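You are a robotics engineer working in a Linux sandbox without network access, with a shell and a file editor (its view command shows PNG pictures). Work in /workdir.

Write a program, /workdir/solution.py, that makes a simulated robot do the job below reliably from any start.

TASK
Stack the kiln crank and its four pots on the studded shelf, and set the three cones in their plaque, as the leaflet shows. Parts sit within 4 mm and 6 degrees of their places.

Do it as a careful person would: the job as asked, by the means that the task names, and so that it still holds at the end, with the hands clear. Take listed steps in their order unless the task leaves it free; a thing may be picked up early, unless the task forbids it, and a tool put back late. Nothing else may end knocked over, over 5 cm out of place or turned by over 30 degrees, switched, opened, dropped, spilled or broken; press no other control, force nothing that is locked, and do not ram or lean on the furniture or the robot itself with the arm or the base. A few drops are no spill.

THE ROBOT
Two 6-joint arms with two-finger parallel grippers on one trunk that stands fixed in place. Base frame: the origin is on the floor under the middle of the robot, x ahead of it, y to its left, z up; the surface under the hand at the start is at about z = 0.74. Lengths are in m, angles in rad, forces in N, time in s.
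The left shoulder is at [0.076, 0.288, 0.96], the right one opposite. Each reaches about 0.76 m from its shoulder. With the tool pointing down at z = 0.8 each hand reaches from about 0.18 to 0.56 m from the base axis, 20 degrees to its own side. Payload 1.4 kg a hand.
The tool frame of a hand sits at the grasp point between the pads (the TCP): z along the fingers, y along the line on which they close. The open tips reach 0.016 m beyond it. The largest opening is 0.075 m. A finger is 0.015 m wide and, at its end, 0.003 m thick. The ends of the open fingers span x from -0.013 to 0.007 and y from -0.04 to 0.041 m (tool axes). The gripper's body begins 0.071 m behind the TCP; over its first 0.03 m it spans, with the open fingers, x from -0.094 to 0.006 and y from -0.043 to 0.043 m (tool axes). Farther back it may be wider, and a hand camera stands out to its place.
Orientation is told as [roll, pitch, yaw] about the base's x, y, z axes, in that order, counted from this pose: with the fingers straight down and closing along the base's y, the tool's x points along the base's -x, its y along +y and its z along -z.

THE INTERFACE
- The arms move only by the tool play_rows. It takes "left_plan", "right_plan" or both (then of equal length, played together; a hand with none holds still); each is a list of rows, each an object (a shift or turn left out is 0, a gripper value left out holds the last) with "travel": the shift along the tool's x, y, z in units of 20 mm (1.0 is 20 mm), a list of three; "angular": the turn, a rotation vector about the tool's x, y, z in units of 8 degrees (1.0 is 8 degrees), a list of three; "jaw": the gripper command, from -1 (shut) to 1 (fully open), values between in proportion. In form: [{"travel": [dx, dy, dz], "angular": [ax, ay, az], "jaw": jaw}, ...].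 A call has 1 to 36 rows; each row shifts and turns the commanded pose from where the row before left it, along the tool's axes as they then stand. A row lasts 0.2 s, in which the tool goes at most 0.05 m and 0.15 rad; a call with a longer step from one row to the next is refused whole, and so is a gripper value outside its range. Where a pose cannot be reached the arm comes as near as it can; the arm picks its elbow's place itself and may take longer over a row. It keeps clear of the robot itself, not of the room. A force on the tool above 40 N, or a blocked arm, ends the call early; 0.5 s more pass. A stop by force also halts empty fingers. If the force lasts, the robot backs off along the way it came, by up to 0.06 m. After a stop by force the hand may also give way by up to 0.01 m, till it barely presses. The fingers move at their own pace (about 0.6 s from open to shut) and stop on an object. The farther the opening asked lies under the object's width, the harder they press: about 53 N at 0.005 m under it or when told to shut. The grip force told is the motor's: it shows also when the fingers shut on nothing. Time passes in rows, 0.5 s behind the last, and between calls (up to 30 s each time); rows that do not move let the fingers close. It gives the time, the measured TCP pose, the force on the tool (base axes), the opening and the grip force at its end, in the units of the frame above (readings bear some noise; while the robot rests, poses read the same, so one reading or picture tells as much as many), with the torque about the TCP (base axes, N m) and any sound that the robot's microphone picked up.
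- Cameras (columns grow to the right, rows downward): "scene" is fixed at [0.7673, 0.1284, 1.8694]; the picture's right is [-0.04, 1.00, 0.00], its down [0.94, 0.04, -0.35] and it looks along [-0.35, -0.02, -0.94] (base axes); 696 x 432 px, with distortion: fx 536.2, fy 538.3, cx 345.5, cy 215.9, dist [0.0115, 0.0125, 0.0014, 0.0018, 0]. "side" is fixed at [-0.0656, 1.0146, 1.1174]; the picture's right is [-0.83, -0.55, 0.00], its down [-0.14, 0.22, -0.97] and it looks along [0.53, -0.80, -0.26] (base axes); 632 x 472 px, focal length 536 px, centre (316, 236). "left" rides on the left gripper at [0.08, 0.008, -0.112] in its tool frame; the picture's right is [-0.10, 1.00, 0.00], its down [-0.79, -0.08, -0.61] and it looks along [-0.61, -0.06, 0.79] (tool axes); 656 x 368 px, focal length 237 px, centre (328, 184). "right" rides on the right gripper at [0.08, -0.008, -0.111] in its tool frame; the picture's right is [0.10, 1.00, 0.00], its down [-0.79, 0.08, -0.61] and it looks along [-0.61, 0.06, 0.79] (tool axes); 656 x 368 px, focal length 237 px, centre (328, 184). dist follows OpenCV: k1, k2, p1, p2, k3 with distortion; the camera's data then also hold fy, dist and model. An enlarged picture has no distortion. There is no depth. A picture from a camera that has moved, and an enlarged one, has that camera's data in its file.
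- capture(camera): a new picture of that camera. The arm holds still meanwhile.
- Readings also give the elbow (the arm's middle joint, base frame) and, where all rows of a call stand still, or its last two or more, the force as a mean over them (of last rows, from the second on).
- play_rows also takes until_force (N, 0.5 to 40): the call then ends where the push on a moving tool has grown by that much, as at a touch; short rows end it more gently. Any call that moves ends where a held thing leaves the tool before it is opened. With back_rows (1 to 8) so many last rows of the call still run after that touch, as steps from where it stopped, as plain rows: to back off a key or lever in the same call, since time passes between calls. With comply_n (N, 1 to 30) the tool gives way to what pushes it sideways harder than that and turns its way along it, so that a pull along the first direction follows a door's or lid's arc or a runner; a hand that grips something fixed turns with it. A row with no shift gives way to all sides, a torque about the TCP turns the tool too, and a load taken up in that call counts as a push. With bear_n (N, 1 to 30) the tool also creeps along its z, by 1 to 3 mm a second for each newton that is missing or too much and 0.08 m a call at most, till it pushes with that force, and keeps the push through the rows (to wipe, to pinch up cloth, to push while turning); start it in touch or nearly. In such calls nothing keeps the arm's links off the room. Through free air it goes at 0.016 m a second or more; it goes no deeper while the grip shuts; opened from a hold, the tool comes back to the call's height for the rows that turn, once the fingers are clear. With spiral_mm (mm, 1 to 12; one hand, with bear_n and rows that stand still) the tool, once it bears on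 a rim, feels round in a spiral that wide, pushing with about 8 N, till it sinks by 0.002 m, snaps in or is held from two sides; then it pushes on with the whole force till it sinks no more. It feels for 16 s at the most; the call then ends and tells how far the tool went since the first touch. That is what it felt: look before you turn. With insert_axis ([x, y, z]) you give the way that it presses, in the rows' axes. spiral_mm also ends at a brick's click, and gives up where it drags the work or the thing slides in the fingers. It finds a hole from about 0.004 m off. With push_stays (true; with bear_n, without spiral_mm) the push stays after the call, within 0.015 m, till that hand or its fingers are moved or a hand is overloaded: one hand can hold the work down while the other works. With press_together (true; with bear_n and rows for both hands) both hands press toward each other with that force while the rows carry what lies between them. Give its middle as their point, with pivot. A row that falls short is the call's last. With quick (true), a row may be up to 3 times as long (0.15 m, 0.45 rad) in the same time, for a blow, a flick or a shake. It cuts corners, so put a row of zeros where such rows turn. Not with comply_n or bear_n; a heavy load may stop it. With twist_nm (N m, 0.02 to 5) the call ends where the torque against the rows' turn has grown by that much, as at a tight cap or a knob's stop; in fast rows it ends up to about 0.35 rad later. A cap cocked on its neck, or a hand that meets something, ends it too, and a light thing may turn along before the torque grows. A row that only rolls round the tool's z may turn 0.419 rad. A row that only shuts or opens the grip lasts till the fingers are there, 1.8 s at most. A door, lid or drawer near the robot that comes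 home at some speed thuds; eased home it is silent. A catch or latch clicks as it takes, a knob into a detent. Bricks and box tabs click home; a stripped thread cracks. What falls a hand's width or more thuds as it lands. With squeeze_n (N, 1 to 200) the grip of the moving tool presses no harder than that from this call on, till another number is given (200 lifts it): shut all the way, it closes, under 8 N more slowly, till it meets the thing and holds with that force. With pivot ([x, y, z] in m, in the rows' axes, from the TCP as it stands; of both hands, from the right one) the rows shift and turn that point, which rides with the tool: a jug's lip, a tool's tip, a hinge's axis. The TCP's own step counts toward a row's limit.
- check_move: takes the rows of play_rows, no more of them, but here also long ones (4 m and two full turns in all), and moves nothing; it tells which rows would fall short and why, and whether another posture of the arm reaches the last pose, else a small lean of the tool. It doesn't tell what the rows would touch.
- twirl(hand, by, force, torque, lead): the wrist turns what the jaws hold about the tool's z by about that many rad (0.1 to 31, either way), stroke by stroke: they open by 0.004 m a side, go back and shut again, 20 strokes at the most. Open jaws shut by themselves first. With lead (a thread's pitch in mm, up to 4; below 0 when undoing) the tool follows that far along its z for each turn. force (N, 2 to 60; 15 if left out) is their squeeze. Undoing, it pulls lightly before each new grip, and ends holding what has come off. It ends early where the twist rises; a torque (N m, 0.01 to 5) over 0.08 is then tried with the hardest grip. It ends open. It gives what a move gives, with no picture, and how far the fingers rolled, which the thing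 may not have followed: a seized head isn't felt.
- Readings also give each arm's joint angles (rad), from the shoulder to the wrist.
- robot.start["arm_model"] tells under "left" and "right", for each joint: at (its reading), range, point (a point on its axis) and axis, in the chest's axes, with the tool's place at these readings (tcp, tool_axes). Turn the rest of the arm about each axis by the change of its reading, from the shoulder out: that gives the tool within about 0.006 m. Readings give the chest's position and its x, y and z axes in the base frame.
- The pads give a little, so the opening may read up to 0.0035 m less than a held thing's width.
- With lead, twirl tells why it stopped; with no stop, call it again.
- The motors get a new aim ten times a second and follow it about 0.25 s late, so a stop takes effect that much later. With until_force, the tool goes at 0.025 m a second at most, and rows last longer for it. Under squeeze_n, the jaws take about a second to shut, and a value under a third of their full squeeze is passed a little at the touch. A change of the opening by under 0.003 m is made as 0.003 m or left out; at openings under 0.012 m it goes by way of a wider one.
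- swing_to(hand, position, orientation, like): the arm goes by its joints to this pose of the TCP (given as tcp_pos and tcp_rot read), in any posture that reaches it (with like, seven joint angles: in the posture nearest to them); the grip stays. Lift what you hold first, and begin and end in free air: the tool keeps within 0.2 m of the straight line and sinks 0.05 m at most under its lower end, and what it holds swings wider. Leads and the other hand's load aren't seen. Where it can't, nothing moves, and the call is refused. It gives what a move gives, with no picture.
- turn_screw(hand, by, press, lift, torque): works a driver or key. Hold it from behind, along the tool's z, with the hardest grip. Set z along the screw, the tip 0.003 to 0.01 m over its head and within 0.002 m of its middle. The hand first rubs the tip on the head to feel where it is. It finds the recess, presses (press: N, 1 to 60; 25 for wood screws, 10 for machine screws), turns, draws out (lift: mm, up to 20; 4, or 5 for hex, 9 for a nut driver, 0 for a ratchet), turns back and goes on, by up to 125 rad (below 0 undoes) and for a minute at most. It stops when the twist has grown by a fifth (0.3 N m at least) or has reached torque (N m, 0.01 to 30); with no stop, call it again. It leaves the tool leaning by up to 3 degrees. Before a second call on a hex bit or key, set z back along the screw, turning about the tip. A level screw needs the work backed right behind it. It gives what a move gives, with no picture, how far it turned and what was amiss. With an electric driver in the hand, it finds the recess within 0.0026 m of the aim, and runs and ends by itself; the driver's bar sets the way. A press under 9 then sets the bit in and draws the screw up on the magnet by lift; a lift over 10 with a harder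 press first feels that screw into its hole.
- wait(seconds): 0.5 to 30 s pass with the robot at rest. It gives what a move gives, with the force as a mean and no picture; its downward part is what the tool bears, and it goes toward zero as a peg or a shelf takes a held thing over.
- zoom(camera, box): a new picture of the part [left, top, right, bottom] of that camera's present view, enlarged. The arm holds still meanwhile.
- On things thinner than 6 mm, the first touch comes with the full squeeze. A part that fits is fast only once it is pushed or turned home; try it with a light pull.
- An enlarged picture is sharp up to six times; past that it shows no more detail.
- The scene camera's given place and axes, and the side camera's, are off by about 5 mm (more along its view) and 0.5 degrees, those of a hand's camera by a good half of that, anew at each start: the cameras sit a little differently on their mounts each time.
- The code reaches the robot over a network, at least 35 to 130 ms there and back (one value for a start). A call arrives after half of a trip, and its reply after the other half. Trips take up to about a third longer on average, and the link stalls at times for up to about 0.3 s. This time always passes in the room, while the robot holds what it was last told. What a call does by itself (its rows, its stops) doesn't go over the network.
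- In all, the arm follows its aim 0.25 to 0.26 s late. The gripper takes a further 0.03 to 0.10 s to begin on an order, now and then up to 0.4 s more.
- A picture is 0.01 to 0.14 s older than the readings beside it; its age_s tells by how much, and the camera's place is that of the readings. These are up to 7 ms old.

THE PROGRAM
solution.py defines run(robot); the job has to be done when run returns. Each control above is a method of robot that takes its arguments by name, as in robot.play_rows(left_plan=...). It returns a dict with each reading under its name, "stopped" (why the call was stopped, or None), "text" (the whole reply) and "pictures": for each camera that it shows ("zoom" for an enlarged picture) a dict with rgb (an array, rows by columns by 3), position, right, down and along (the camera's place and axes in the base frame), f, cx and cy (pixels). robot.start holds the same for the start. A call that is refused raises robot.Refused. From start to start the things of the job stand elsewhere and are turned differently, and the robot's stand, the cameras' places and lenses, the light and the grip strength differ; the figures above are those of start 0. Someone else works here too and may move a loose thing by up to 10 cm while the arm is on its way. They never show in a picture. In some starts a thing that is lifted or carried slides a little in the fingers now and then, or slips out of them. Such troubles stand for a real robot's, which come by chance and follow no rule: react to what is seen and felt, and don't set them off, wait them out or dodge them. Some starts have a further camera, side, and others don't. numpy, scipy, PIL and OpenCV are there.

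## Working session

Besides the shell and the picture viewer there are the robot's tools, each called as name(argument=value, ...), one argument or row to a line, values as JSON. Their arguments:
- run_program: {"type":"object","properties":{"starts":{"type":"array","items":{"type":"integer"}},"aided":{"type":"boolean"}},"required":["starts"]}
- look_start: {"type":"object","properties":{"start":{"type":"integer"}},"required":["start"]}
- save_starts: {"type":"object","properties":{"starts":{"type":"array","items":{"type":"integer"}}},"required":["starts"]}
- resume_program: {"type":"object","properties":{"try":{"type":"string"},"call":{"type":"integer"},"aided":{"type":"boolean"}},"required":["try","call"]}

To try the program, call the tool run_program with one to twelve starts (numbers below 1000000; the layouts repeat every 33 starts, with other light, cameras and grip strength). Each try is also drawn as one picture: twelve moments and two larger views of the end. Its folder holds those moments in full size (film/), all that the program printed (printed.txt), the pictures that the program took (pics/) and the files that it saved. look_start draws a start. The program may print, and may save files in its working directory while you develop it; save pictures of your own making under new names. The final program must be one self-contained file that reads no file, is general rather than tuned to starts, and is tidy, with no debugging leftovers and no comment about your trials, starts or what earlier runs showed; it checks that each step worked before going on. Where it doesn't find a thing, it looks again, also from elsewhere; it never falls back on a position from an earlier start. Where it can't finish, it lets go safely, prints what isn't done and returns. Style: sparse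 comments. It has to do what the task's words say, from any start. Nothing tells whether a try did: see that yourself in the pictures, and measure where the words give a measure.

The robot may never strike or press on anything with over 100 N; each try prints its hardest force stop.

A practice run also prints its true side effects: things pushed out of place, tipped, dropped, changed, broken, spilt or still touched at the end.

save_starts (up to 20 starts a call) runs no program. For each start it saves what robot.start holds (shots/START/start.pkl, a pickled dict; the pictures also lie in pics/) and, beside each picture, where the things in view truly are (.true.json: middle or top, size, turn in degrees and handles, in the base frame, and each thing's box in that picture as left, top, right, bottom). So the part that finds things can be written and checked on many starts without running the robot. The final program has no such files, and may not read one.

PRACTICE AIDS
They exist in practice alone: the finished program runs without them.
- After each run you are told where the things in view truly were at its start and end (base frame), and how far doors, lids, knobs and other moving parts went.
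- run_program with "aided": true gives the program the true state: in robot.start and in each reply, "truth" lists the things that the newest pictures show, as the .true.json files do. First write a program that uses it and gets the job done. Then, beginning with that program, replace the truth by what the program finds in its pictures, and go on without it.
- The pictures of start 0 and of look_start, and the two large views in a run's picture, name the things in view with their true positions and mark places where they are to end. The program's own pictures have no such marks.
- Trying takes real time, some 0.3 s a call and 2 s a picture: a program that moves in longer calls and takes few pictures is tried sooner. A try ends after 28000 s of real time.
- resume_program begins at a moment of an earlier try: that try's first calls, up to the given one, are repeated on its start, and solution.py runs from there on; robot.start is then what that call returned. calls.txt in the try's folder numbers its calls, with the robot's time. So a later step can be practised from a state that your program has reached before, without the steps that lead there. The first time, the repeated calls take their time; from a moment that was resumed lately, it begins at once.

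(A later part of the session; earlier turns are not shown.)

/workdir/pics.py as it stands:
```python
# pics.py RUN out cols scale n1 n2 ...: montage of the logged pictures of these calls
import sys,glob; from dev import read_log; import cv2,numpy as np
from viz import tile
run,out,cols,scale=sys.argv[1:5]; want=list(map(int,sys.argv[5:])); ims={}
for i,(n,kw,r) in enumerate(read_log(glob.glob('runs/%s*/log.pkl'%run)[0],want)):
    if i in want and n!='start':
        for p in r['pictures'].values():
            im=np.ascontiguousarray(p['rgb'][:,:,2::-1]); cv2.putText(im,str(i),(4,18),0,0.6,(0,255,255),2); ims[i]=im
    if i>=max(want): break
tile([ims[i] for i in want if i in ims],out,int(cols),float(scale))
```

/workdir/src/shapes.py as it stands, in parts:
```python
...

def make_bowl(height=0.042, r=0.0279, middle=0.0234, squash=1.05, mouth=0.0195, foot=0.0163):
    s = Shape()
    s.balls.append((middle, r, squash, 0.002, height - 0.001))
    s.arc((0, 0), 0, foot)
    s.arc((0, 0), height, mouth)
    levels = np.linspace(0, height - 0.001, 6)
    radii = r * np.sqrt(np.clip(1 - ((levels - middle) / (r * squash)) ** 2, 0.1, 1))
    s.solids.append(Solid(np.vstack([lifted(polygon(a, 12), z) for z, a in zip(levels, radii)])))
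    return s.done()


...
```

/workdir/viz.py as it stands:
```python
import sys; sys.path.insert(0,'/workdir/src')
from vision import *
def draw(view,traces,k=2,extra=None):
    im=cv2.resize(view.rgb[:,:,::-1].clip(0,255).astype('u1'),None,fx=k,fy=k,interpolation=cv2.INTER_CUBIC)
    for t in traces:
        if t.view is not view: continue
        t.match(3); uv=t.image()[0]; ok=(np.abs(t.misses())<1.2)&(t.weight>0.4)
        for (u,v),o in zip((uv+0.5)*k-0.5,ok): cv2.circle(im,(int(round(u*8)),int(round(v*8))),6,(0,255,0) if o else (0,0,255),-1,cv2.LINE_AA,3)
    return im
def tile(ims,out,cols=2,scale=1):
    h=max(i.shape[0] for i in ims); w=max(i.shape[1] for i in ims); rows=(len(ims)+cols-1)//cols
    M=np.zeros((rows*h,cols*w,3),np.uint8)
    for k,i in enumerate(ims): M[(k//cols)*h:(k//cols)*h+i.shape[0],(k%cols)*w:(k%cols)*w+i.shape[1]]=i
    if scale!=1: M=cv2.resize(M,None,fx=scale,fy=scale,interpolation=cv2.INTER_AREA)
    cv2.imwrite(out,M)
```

```bash
cd /workdir && sed -i 's/def make_bowl(height=0.042, r=0.0279, middle=0.0234, squash=1.05, mouth=0.0195, foot=0.0163)/def make_bowl(height=0.0412, r=0.0277, middle=0.0232, squash=1.05, mouth=0.0192, foot=0.0165)/' src/shapes.py && grep -nE "LEAP" -B3 -A3 runs/012_start0/out.txt | cut -c1-200 | head -120
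```

```text
236-[297]   grip 21.2 41.4
237-[298]     shift miss [5.4 0.4 6.5] [  1.7 -23.8  -0.9] droop [  2.6  -9.8   2.4 -14.6  -2.5   3.2] F [ 0.9 -0.9 -1.8]
238-[300]   look l [-0.4 -0.1 -0.5  0.   0.7 -0.7] 0.78/1856  setter [  1.2   0.1  -0.5  -4.4   4.1 -11.8] 0.77/1138  4s
239:[302]   LEAP setter [ 0.8  0.2 -1.8] [-0.7 -4.9 -0.5]
240-[303]   look l [ 0.3 -0.2 -0.   0.5  0.9 -0.3] 0.81/1632  setter [  0.2   0.1   0.1 -10.5   4.4 -11.5] 0.77/1170  4s
241-[304]     shift miss [-1.  -0.8  1.9] [-4.5 -4.1  2.6] droop [ -1.8 -18.2  11.9 -20.4   1.7   5.7] F [-1.3  0.3 -2.7]
242-[306]   look l [ 0.  -0.1  0.2  0.8  0.  -0.2] 0.82/1685  setter [ 0.1 -0.  -0.  -0.6 -0.3 -0.8] 0.78/1170  4s
--
290-[358]   settle [-0.1  0.   0.4] in 1
291-[359]   grip 54.0 30.6
292-[360]     shift miss [2.3 2.  3.8] [ -6.8 -13.7   2.2] droop [  2.  -17.6  15.8 -18.5  -3.2  -0.1] F [-4.4  2.8 -1.7]
293:[361]   LEAP green [ 2.5 -0.2 -1.3] [ 0.1 -0.  -0. ]
294-[362]   look l [ 0.5  1.3  0.5  1.1 -0.8  1.3] 0.67/1408  green [-0.4 -0.1  0.2  3.7  2.8 -0.4] 0.54/707  5s
295-[365]   look l [ 0.1 -0.8  0.3  0.3  0.3 -0.3] 0.74/1687  green [-1.6  0.2  0.9 -4.6 -6.3 -1.2] 0.67/586  5s
296-[366]     shift miss [-0.4 -0.7 -0.6] [-1.3  6.7  1.9] droop [ -0.8 -13.9   9.7 -12.5   0.3   1.2] F [ 0.  -0.5 -0.3]
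--
315-[386]   settle [ 0.   0.5 -0.1] in 2
316-[387]   grip 23.8 31.5
317-[388]     shift miss [ 2.1 -0.7  5.5] [ -7.1 -11.4   2.5] droop [ -1.6 -15.2  16.3 -14.7   2.6   3.8] F [ 0.  -0.5 -0.9]
318:[389]   LEAP short [ 3.  -0.2  0.5] [-0.1 -1.4 -0. ]
319-[390]   look l [ 0.   0.1 -0.4 -0.1  0.4  0.2] 0.86/922  short [ 0.1 -0.2 -0.1 -0.6 11.  -0.3] 0.90/268  4s
320-[393]   look l [ 0.  -0.5  0.2 -0.3  0.1  0. ] 0.81/649  short [-0.2 -0.1  0.   1.  11.5 -0.4] 0.93/206  3s
321-[394]     shift miss [-0.  -0.3 -1.3] [-1.2  0.2  1.7] droop [ -0.1 -12.9  14.8 -15.6  -1.7   1.8] F [ 2.8 -1.9  1. ]
--
338-[412]   settle [0.3 0.4 0.7] in 1
339-[413]   grip 23.8 26.3
340-[414]     shift miss [ 1.9 -1.4  5.5] [-10.8  -9.9   3.1] droop [ -2.7 -15.9  23.6 -24.3   1.1   5.7] F [-6.   4.5  0.4]
341:[415]   LEAP short [ 3.  -1.8 -9.4] [-1.  -1.9 -0. ]
342-[416]   look l [0. 0. 0. 0. 0. 0.] 0.92/354  short [-1.3  0.7 -0.3 21.3 33.5  0.1] 0.92/354  3s
343-[419]   look l [ 0.1 -0.   0.2 -0.4  0.5 -0.3] 0.80/1797  short [-0.3 -0.  -0.1  3.4 19.4 -0.2] 0.92/322  6s
344-[420]     shift miss [ 1.7 -0.1  1. ] [ 0.7 -1.6  2.3] droop [ -2.6 -12.5  14.3 -17.6   1.9   5.2] F [-0.1 -0.6  0.7]
--
362-[441]   settle [-0.  -0.3  0.3] in 1
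363-[442]   grip 23.8 26.4
364-[443]     shift miss [0.9 0.3 0. ] [ 0.7 -3.1 -0.1] droop [  1.8   3.9   0.6 -14.8  -1.9  -1.4] F [-0.4  0.  -1.5]
365:[444]   LEAP short [ 4.7  0.2 -1. ] [-0.1  0.4  0. ]
366-[445]   look r [-0.2  0.3 -0.  -1.   0.7  1.3] 0.83/805  short [-2.   0.2  0.4 -0.2  1.1  0.5] 0.83/314  3s
367-[448]   look r [ 0.2 -0.8 -0.4 -0.2  0.5 -0.1] 0.86/2258  short [-0.4 -0.5  0.1  0.5  1.8 -0.9] 0.82/253  4s
368-[449]     shift miss [ 0.9 -0.6  2.4] [ 1.6 -1.1 -0.5] droop [-0.1  0.6 -7.4 -3.   0.1 -1.9] F [ 0.3 -0.2  0.5]
--
433-[525]   settle [0.5 0.7 0.2] in 1
434-[526]   grip 29.5 26.8
435-[527]     shift miss [-1.3  0.6  0.3] [-2.1  0.3 -1.2] droop [ -3.1  -0.    8.7 -15.3  -2.    2.3] F [-0.4  0.4 -0.6]
436:[528]   LEAP rack [-0. -0.  0.] [  -0.   -0. -180.]
437-[529]   look l [-0.3  0.3 -0.1  0.3  0.3 -0.2] 0.87/958  plaque [ 0.2  0.1 -0.1  4.6 -6.9 -1.1] 0.91/596  2s
438-[532]   look l [-0.5 -0.   0.1 -0.2  0.2 -0.1] 0.87/1129  plaque [ 0.1 -0.1 -0.1 -0.8  4.3 -0.7] 0.92/533  3s
439-[533]     shift miss [ 0.8  0.5 -0.7] [0.4 2.2 1.8] droop [  0.5   1.    7.7 -15.   -6.5  -0.9] F [-0.3 -0.1 -0.2]
--
472-[571]   look l [-0.7 -0.1  0.1 -0.3 -3.3 -0.2] 0.84/2489  plaque [-0.8  0.2  0.   0.   0.   3.9] 0.85/766  4s
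473-[571] PLACED plaque [-0.2 -1.2  0. ] vs shelf [  -0.7 -103.9   16. ] yaw -0.0 t=1051
474-[571] PICK red left [322.6 -53.3 745. ] -> [462.1 173.2 761. ] tilt 35 pt [ 0.  -1.5 42. ] cost 0.8+0.2
475:[575]   LEAP rack [ 0.1 -0.1  0. ] [  0.   0. 180.]
476-[576]   look l [-0.1  0.5 -0.2  0.1  0.1  0.3] 0.85/891  red [  0.3  -0.1   0.    0.    0.  -69.7] 0.88/279  2s
477-[577]     shift miss [-0.5 -0.1  0.5] [-7.2 -2.1 -0.7] droop [ -4.4  -0.9  10.  -13.4  -2.4   0.8] F [-3.9  2.9  0.3]
478-[577]   settle [-0.5 -0.1  0.5] in 0
--
482-[581]   settle [ 0.8 -0.1 -0.3] in 1
483-[582]   grip 8.3 22.6
484-[583]     shift miss [ 0.2 -0.1 -0.1] [ 2.4 -0.9  3.5] droop [ -6.4   1.2   9.8 -17.9   2.8   7.5] F [ 0.2  0.3 -0.8]
485:[584]   LEAP red [-0.9 -5.3 -2.6] [-17.8   2.4   0.1]
486-[585]   look l [ 0.3  0.5 -0.3  0.3 -0.2  0.2] 0.74/603  red [-0.2  1.3 -0.1 20.6 -3.1  3.8] 0.64/289  2s
487:[587]   LEAP red [1.  4.4 5.7] [11.  -1.9 -0.1]
488-[588]   look l [-0.3  0.2  0.1  0.2  0.1  0.1] 0.78/330  red [  0.6   1.   -0.1   9.  -12.5   0.3] 0.69/231  2s
489-[588] TROUBLE the red has slid in the fingers
490-[590]     shift miss [0.2 0.2 2. ] [-3.1 -1.8  0.7] droop [-5.9 -0.8  6.  -9.8  1.   6. ] F [-2.9  3.5 -1.7]
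--
512-[615]     shift miss [-2.3  1.2 -3.1] [ 3.5 13.9  1. ] droop [ -2.5   0.3  11.5 -12.3   2.1   4.6] F [-3.7  0.5  7. ]
513-[616]     shift miss [-2.5  0.9 -5.5] [ 3.6 14.5  1.7] droop [ -5.4  -0.1  11.  -18.1  -1.1   4.3] F [-0.6  0.7  2.2]
514-[617]     shift miss [ 1.  -1.4 -1.5] [-0.8  2.9  1.3] droop [ -3.5   5.3   7.  -10.6   1.8   6.4] F [-2.7  0.5 -0.1]
515:[618]   LEAP red [-3.4 -1.4  2.5] [-4.5  9.3 -0.4]
516-[619]   look l [-0.  -0.3  0.2  1.3  0.2 -0.6] 0.65/2294  red [-0.1 -0.  -0.3 -0.2  0.6 -0.5] 0.68/225 SUSPECT [('plaque', '0.21/586')] 4s
517-[619] TROUBLE the plaque is not where it was
518-[621]     shift miss [-1.7  1.1  1.8] [-1.  -3.4  0.5] droop [ -3.4  -0.6  12.2 -11.6   1.9   6.2] F [ 0.1 -0.5  0.2]
519-[622]   look l [-0.4  0.3  0.2 -0.6  0.2  0.4] 0.79/1150  red [-0.   0.1 -0.1  1.   0.2  0.2] 0.82/63 SUSPECT [('plaque', '0.17/74')] 3s
520-[622] LOST plaque [459.5 146.  756. ]
521-[622] FOUND plaque [714.9 211.5 756. ] lean 0
522:[624]   LEAP red [-0.7 -4.5 -2.4] [-6.9  0.7  0.2]
523-[625]   look l [-0.4 -0.   0.2 -0.3  0.2 -0. ] 0.87/615  red [-0.8 -0.6 -0.8 -8.4 10.2 -5.7] 0.75/196  2s
524-[625] TROUBLE the red has slid in the fingers
525-[627]     shift miss [1.1 0.1 0.8] [-3.9 -1.5  3.3] droop [ -4.   -2.5  14.  -16.2   2.2   4.4] F [ 0.4  0.3 -0.8]
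```

```bash
cd /workdir && sed -n 474,530p runs/012_start0/out.txt | cut -c1-170; cat cone1.py; python pics.py 012_start0 tmp/a.png 3 0.8 580 585 588 593 596 599 601 603 606
```

```text
[571] PICK red left [322.6 -53.3 745. ] -> [462.1 173.2 761. ] tilt 35 pt [ 0.  -1.5 42. ] cost 0.8+0.2
[575]   LEAP rack [ 0.1 -0.1  0. ] [  0.   0. 180.]
[576]   look l [-0.1  0.5 -0.2  0.1  0.1  0.3] 0.85/891  red [  0.3  -0.1   0.    0.    0.  -69.7] 0.88/279  2s
[577]     shift miss [-0.5 -0.1  0.5] [-7.2 -2.1 -0.7] droop [ -4.4  -0.9  10.  -13.4  -2.4   0.8] F [-3.9  2.9  0.3]
[577]   settle [-0.5 -0.1  0.5] in 0
[578]     shift miss [-0.6 -0.8 -0.4] [-7.3  1.  -0.7] droop [ -3.7  -1.   12.7 -18.6  -5.1   1.6] F [-0.3 -0.3 -0.3]
[580]   look l [-0.7 -0.1 -0.  -0.3  0.5 -0. ] 0.86/1140  red [  0.5   0.    0.    0.    0.  -51.1] 0.79/275  2s
[581]     shift miss [ 0.8 -0.1 -0.3] [ 5.3 -2.5  5.9] droop [ -5.4  -0.1  11.  -18.1  -1.1   4.3] F [-0.1  0.6 -0.2]
[581]   settle [ 0.8 -0.1 -0.3] in 1
[582]   grip 8.3 22.6
[583]     shift miss [ 0.2 -0.1 -0.1] [ 2.4 -0.9  3.5] droop [ -6.4   1.2   9.8 -17.9   2.8   7.5] F [ 0.2  0.3 -0.8]
[584]   LEAP red [-0.9 -5.3 -2.6] [-17.8   2.4   0.1]
[585]   look l [ 0.3  0.5 -0.3  0.3 -0.2  0.2] 0.74/603  red [-0.2  1.3 -0.1 20.6 -3.1  3.8] 0.64/289  2s
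[587]   LEAP red [1.  4.4 5.7] [11.  -1.9 -0.1]
[588]   look l [-0.3  0.2  0.1  0.2  0.1  0.1] 0.78/330  red [  0.6   1.   -0.1   9.  -12.5   0.3] 0.69/231  2s
[588] TROUBLE the red has slid in the fingers
[590]     shift miss [0.2 0.2 2. ] [-3.1 -1.8  0.7] droop [-5.9 -0.8  6.  -9.8  1.   6. ] F [-2.9  3.5 -1.7]
[594]   look l [-1.1 -0.4 -0.   2.  -0.8 -0.8] 0.81/2414  red [-1.  -0.3  0.9 -5.7 22.3  3.7] 0.67/216  5s
[595]     shift miss [-0.1  0.6  0. ] [ 1.4 -4.9  1.3] droop [ -4.6  -4.3  13.3 -13.8   1.1   3.9] F [ 1.6 -2.9 -0.8]
[597]   look l [-0.4 -0.2 -0.8  1.6  2.5  0.4] 0.80/2298  red [-0.  -0.   0.1  0.2  1.7  1.1] 0.68/236  4s
[598]     shift miss [ 0.9  0.3 -0.2] [ 1.9 -0.1 -1. ] droop [ -3.5  -2.9  11.4 -13.5   1.6   2.6] F [-1.   0.3  2.1]
[599]     shift miss [-0.9  1.   0. ] [ 1.  -1.   0.1] droop [ -3.4  -5.   15.  -15.8   2.1   2. ] F [-1.5  0.4  1.3]
[600]     shift miss [0.9 0.2 0.3] [ 1.1 -0.1  0.5] droop [ -2.8  -3.7  12.7 -14.1   2.5   1.6] F [ 1.8 -0.7 -1. ]
[600]   settle [0.9 0.3 0.3] in 3
[601]     shift miss [ -6.1   1.6 -12. ] [ 5.4 32.3  0. ] droop [ -2.8  -3.7  12.7 -14.1   2.5   1.6] F [0.  0.1 4.4]
[602]     shift miss [ -8.    2.3 -13.6] [ 8.  40.9  1. ] droop [ -5.4  -0.1  11.  -18.1  -1.1   4.3] F [-2.3  0.4  6.9]
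[603]     shift miss [ 0.1  0.2 -1.2] [-2.3  5.7  1.2] droop [ -1.3  -0.9  10.6 -12.5   0.3   1.8] F [-2.1  1.9 -0.8]
[605]   look l [-0.1  0.   0.5  0.3  0.4 -0. ] 0.69/2332  red [ 0.3 -0.   0.3 -0.1 -0.7  0.5] 0.72/232  5s
[606]     shift miss [-1.5  1.2 -0.6] [3.1 8.5 2.4] droop [-1.2 -0.5  9.6 -7.1  0.4  2.5] F [ 0.3 -0.6 -0.6]
[607]     shift miss [-0.7  0.3  0.1] [3.2 3.3 0.8] droop [-2.8 -0.3  8.7 -4.5  1.5  2.7] F [-2.3  0.5  0.5]
[607]   settle [-0.8  0.5  0.1] in 2
[608]     shift miss [-0.1  0.1 -2.3] [2.1 1.2 1.2] droop [-2.8 -0.3  8.7 -4.5  1.5  2.7] F [0.4 0.1 2. ]
[609]     shift miss [-0.3  0.2 -4.1] [3.  3.6 2.6] droop [ -5.4  -0.1  11.  -18.1  -1.1   4.3] F [-0.2 -0.2  4.8]
[610]     shift miss [ 0.7 -0.2 -0.6] [-2.6 -5.9  1.9] droop [ -2.1  -0.1  11.3 -10.1   1.7   3.6] F [-3.8  2.6 -0.6]
[612]   look l [ 0.4 -0.1  1.1  0.6 -0.   2.1] 0.83/2308  red [-0.  -0.1 -0.1 -1.1  0.6  0. ] 0.77/234  5s
[613]     shift miss [ 1.1  0.6 -0.4] [ 0.5 -5.7  1.2] droop [ -3.5  -0.2  12.7 -14.2   3.6   3.2] F [-0.6 -1.   0.3]
[614]     shift miss [0.  0.2 0. ] [-1.8  2.1  3.3] droop [ -2.5   0.3  11.5 -12.3   2.1   4.6] F [0.7 0.  0. ]
[614]   settle [-0.1  0.2  0. ] in 2
[615]     shift miss [-2.3  1.2 -3.1] [ 3.5 13.9  1. ] droop [ -2.5   0.3  11.5 -12.3   2.1   4.6] F [-3.7  0.5  7. ]
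[616]     shift miss [-2.5  0.9 -5.5] [ 3.6 14.5  1.7] droop [ -5.4  -0.1  11.  -18.1  -1.1   4.3] F [-0.6  0.7  2.2]
[617]     shift miss [ 1.  -1.4 -1.5] [-0.8  2.9  1.3] droop [ -3.5   5.3   7.  -10.6   1.8   6.4] F [-2.7  0.5 -0.1]
[618]   LEAP red [-3.4 -1.4  2.5] [-4.5  9.3 -0.4]
[619]   look l [-0.  -0.3  0.2  1.3  0.2 -0.6] 0.65/2294  red [-0.1 -0.  -0.3 -0.2  0.6 -0.5] 0.68/225 SUSPECT [('plaque', '0.21/586')] 4s
[619] TROUBLE the plaque is not where it was
[621]     shift miss [-1.7  1.1  1.8] [-1.  -3.4  0.5] droop [ -3.4  -0.6  12.2 -11.6   1.9   6.2] F [ 0.1 -0.5  0.2]
[622]   look l [-0.4  0.3  0.2 -0.6  0.2  0.4] 0.79/1150  red [-0.   0.1 -0.1  1.   0.2  0.2] 0.82/63 SUSPECT [('plaque', '0.17/74')] 3s
[622] LOST plaque [459.5 146.  756. ]
[622] FOUND plaque [714.9 211.5 756. ] lean 0
[624]   LEAP red [-0.7 -4.5 -2.4] [-6.9  0.7  0.2]
[625]   look l [-0.4 -0.   0.2 -0.3  0.2 -0. ] 0.87/615  red [-0.8 -0.6 -0.8 -8.4 10.2 -5.7] 0.75/196  2s
[625] TROUBLE the red has slid in the fingers
[627]     shift miss [1.1 0.1 0.8] [-3.9 -1.5  3.3] droop [ -4.   -2.5  14.  -16.2   2.2   4.4] F [ 0.4  0.3 -0.8]
[630]   look l [ 0.3  0.4 -0.   0.1 -0.2  0. ] 0.89/380  red [-0.1 -0.5 -0.4 -2.3  1.9 -4.8] 0.82/204  2s
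[631]     shift miss [ 0.6 -0.4 -0.4] [-3.1 -1.1 -0.5] droop [ -5.9   1.1   8.7 -15.6   5.4   8.5] F [0.  0.4 0.1]
[633]   look l [ 0.1  0.3 -0.   0.1 -0.1  0. ] 0.90/459  red [-0.1 -0.2 -0.1 -1.5  0.8 -1.5] 0.86/233  3s
[634]     shift miss [ 0.4 -0.6  0.7] [-3.2 -3.1  0.4] droop [ -6.8   0.    9.6 -17.8   5.9   8.8] F [0.  0.3 0.6]
[634]   settle [ 0.5 -0.7  0.8] in 1
from numfit import *
get=kept('012_start0'); ims=[]
V,B,g,_=get(640); c=[b for b in B if b.kind=='red'][0]; rest=[b for b in B if b is not c]
for y0 in (0.08,0.16):
    x,im=numfit(V[1:],lambda x:[Body('c',make_cone(*x[:3]),c.p+[x[3],x[4],0],rz(c.yaw+x[5]))],[0.06,0.0088,0.0039,0,0,y0],'h foot tip x y yaw'.split(),(8,6,4,3,2,2),prior=[0.005,0.002,0.002,0.002,0.002,0.1],blockers=rest+[g])
ims+=[i[:,200:450] for i in im]
V,B,g,_=get(580); c=[b for b in B if b.kind=='red'][0]
# tool at the grip = tool at 580 moved 5 mm down; take it from the logged look after lifting
for n in (585,597,633):
    V,B,g,h=get(n); b=B[h]; R=g.R; 
    if n==585: L=(R.T@(c.p+0.04*UP-g.p),R.T@c.R); print('load',mm(L[0]),np.degrees(log(L[1])))
    print(n,'fitted load',mm(R.T@(b.p-g.p)),np.degrees(log(R.T@b.R@L[1].T)))
    for hh in (0.06,0.062):
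        def make(x):
            T=exp(x[5:8]); return [Body('c',make_cone(hh,x[0],x[1]),g.p+R@(T@(L[0]+L[1]@[0,0,0.06-hh])+x[2:5]),R@T@L[1])]
        x,im=numfit(V[1:],make,[0.0088,0.0039,0,0,0,0,0,0],'foot tip x y z rx ry rz'.split(),(14,12,10,8,6,4,3,2,2),prior=[0.001,0.001,0.001,0.001,0.001,0.05,0.03,0.05],blockers=[g])
    ims+=[i[:,200:450] for i in im]
tile(ims,'tmp/a.png',4,2)
```

View /workdir/tmp/a.png

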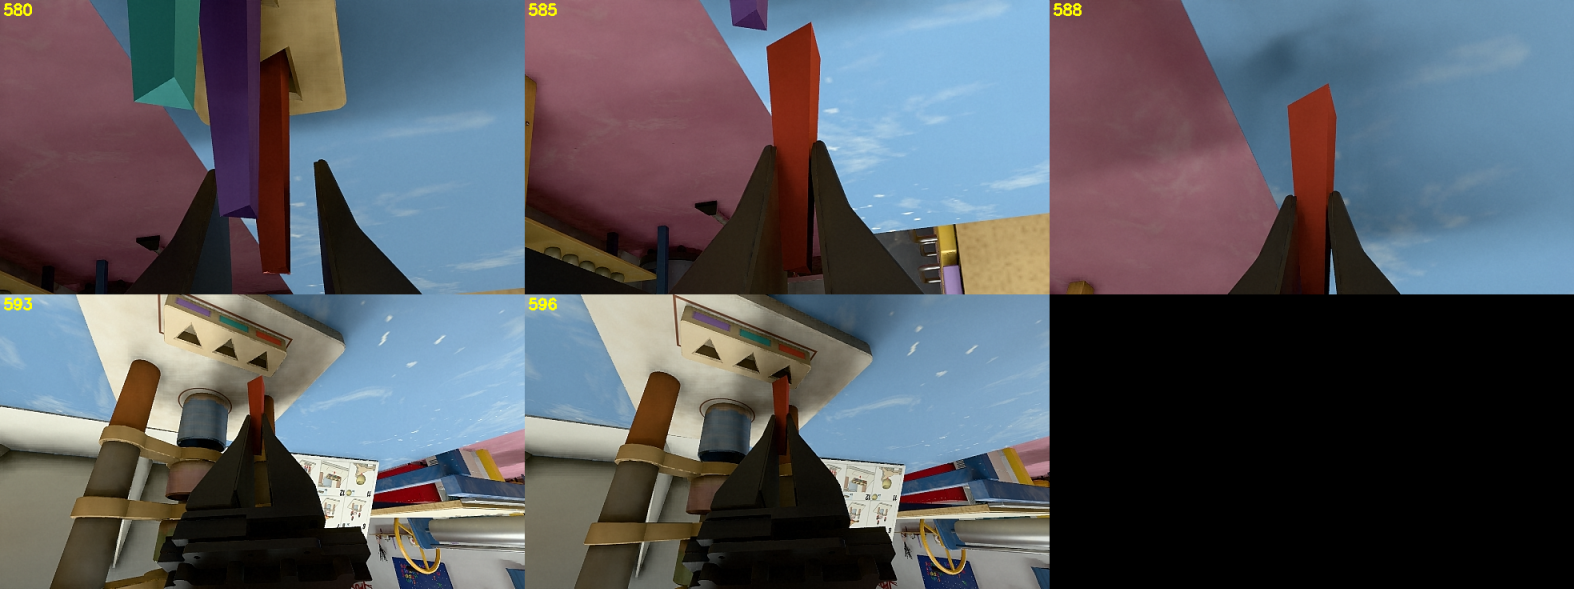

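```bash
cd /workdir && python acc.py 012_start0 | cut -c1-250; grep -E "PICK" runs/012_start0/out.txt | cut -c1-150
```

```text
{'name': 'studded kiln shelf', 'centre': [0.537, 0.138, 0.752], 'size': [0.2, 0.226, 0.024], 'yaw': -92.0, 'tilt': 0, 'foot_top_z': [0.74, 0.764]}
30 blue [0.2 0.5 0. ] [-0.1  0.7  0. ] H[0.9 0.7 0.6] H[-0.6  0.4  1.4] H[-0.8  0.7  0.3] =>[-0.2  0.2  0. ]
62 tall [-0.7  0.3  0. ] [-0.7  0.3  0. ] H[ 0.5 -0.1 -0.1] H[ 0.6 -0.2 -0. ] H[ 0.2 -0.1 -0.2] =>[-0.3 -0.6  0. ]
91 tall [-0.5 -0.1  0. ] [-0.6  0.1  0. ] H[ 0.3 -0.1 -0.2] H[-0.2 -0.3  0.5] H[0.2 0.3 0.3] =>[ 0.1 -0.2  0. ]
123 tall [-0.2  0.3  0. ] [-0.   0.6  0. ] H[0.4 0.  0.5] H[ 0.9 -0.2 -0.6] H[ 1.1  0.2 -0.4] =>[ 0.  -0.4  0. ]
179 pink [1. 0. 0.] [ 1.  -0.1  0. ] H[ 1.8 -0.9  0.6] H[2.2 0.4 0.7] H[ 1.8 -0.   0.7] =>[1.1 0.1 0. ]
212 short [-0.6  0.8  0. ] [-0.3  0.7  0. ] H[1.3 0.2 0.4] H[ 1.  -0.7 -0.1] H[ 1.1 -0.9  0. ] =>[ 0.3 -0.   0. ]
238 short [-0.7 -0.1  0. ] [-0.8 -0.1  0. ] H[ 0.5 -0.3 -0.4] H[ 0.1 -0.1  0.1] H[ 0.9 -0.2  0.5] =>[ 0.2 -0.5  0. ]
264 short [-0.6 -0.3  0. ] [-0.6 -0.2  0. ] H[0.8 0.  0.2] H[ 1.3 -0.7 -0.2] H[ 0.9 -0.4 -1.3] =>[ 1.  -0.1  0. ]
303 short H[ 0.4 -0.2  0. ] H[ 0.4 -0.2  0. ] =>[ 0.3 -0.1  0. ]
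317 green [0.7 0.7 0. ] [0.3 0.7 0. ] H[0.2 0.2 0.6] H[ 0.9 -0.6  0.8] H[ 1.2 -1.   0. ] H[ 0.6 -0.8  0.7] =>[ 1.1 -0.4  0. ]
353 green [ 0.6 -0.4  0. ] [ 0.7 -0.3  0. ] H[ 4.1 -0.5 -1.6] H[ 3.   0.  -0.7] H[ 2.1 -0.3 -0.6] =>[0.4 0.3 0. ]
380 short [-0.9 -0.1  0. ] [-1.6 -0.2  0. ] H[ 1.1 -0.2  0.1] H[ 0.2 -0.  -0.3] H[ 0.6 -0.1 -0.2] =>[-1.1 -0.2  0. ]
407 short [-1.1  0.5  0. ] [-1.5  0.1  0. ] H[ 0.1  0.  -1.2] H[ 0.7 -0.2 -0.5] H[-0.   0.3 -0.3] =>[ 0.4 -0.2  0. ]
436 short [0.2 0.1 0. ] [-0.4  0.4  0. ] H[ 2.3  0.3 -0.2] H[ 0.8 -0.4  0.1] H[1.  0.  0.1] =>[-0.7  0.1  0. ]
478 short H[ 0.7 -0.5  0. ] H[ 0.7 -0.4  0. ] =>[ 0.6 -0.3  0. ]
[27] PICK blue right [ 569.6 -198.2  740. ] -> [563.1 140.6 756. ] tilt 54 pt [ 0.  0. 38.] cost 0.0+0.0
[55] PICK tall left [379.8 -74.7 740. ] -> [635.  138.2 756. ] tilt 41 pt [ 0.  0. 56.] cost 0.1+0.0
[87] PICK tall left [ 362. -133.  740.] -> [529.  204.8 756. ] tilt 28 pt [ 0.  0. 56.] cost 0.0+0.0
[116] PICK tall right [ 630.4 -195.2  740. ] -> [524.4  79.6 756. ] tilt 41 pt [ 0.  0. 56.] cost 0.0+0.0
[146] PICK setter left [531.6 527.2 740. ] -> [563.4 141.  826. ] tilt 20 pt [ 0. 44.  6.] cost 0.1+0.2
[175] PICK pink left [538.2 -50.7 740. ] -> [563.4 140.8 838. ] tilt 35 pt [ 0.  0. 17.] cost 0.0+1.4
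[208] PICK short left [ 480.  -139.1  740. ] -> [635.6 137.5 838. ] tilt 41 pt [ 0.  0. 26.] cost 0.0+0.1
[234] PICK short left [389.6 118.3 740. ] -> [529.8 204.7 838. ] tilt 20 pt [ 0.  0. 26.] cost 0.0+0.0
[260] PICK short left [309.6  97.3 740. ] -> [524.3  79.3 838. ] tilt 28 pt [ 0.  0. 26.] cost 0.0+0.0
[286] PICK setter left [550.1 339.4 740. ] -> [563.7 140.4 878. ] tilt 41 pt [ 0. 44.  6.] cost 0.0+0.0
[313] PICK green left [ 361.9 -230.7  740. ] -> [563.  140.8 890. ] tilt 41 pt [ 0.  0. 17.] cost 0.0+1.4
[349] PICK green left [565.8 140.1 890. ] -> [563.1 140.6 890. ] tilt 35 pt [ 0.  0. 17.] cost 0.8+1.4
[376] PICK short left [639.3 -12.  740. ] -> [634.8 137.8 890. ] tilt 54 pt [ 0.  0. 26.] cost 0.4+0.1
[403] PICK short left [ 608.1 -114.   740. ] -> [530.2 204.1 890. ] tilt 54 pt [ 0.  0. 26.] cost 0.7+0.0
[430] PICK short right [ 470.7 -275.2  740. ] -> [523.9  79.3 890. ] tilt 46 pt [ 0.  0. 26.] cost 0.0+0.0
[458] PICK setter left [380.2 343.3 740. ] -> [563.6 140.5 930. ] tilt 46 pt [ 0. 44.  6.] cost 0.0+0.0
[487] PICK yellow left [ 378.3 -319.5  740. ] -> [561.9 140.7 942. ] tilt 54 pt [ 0.   0.  23.5] cost 1.5+0.2
[516] PICK plaque left [342.1 205.9 740. ] -> [357.  426.5 740. ] tilt 10 pt [0. 0. 9.] cost 0.0+0.0
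[542] PICK plaque left [356.8 426.6 740. ] -> [459.1 146.5 756. ] tilt 30 pt [-14.   0.   9.] cost 1.2+5.2
[571] PICK red left [322.6 -53.3 745. ] -> [462.1 173.2 761. ] tilt 35 pt [ 0.  -1.5 42. ] cost 0.8+0.2
```

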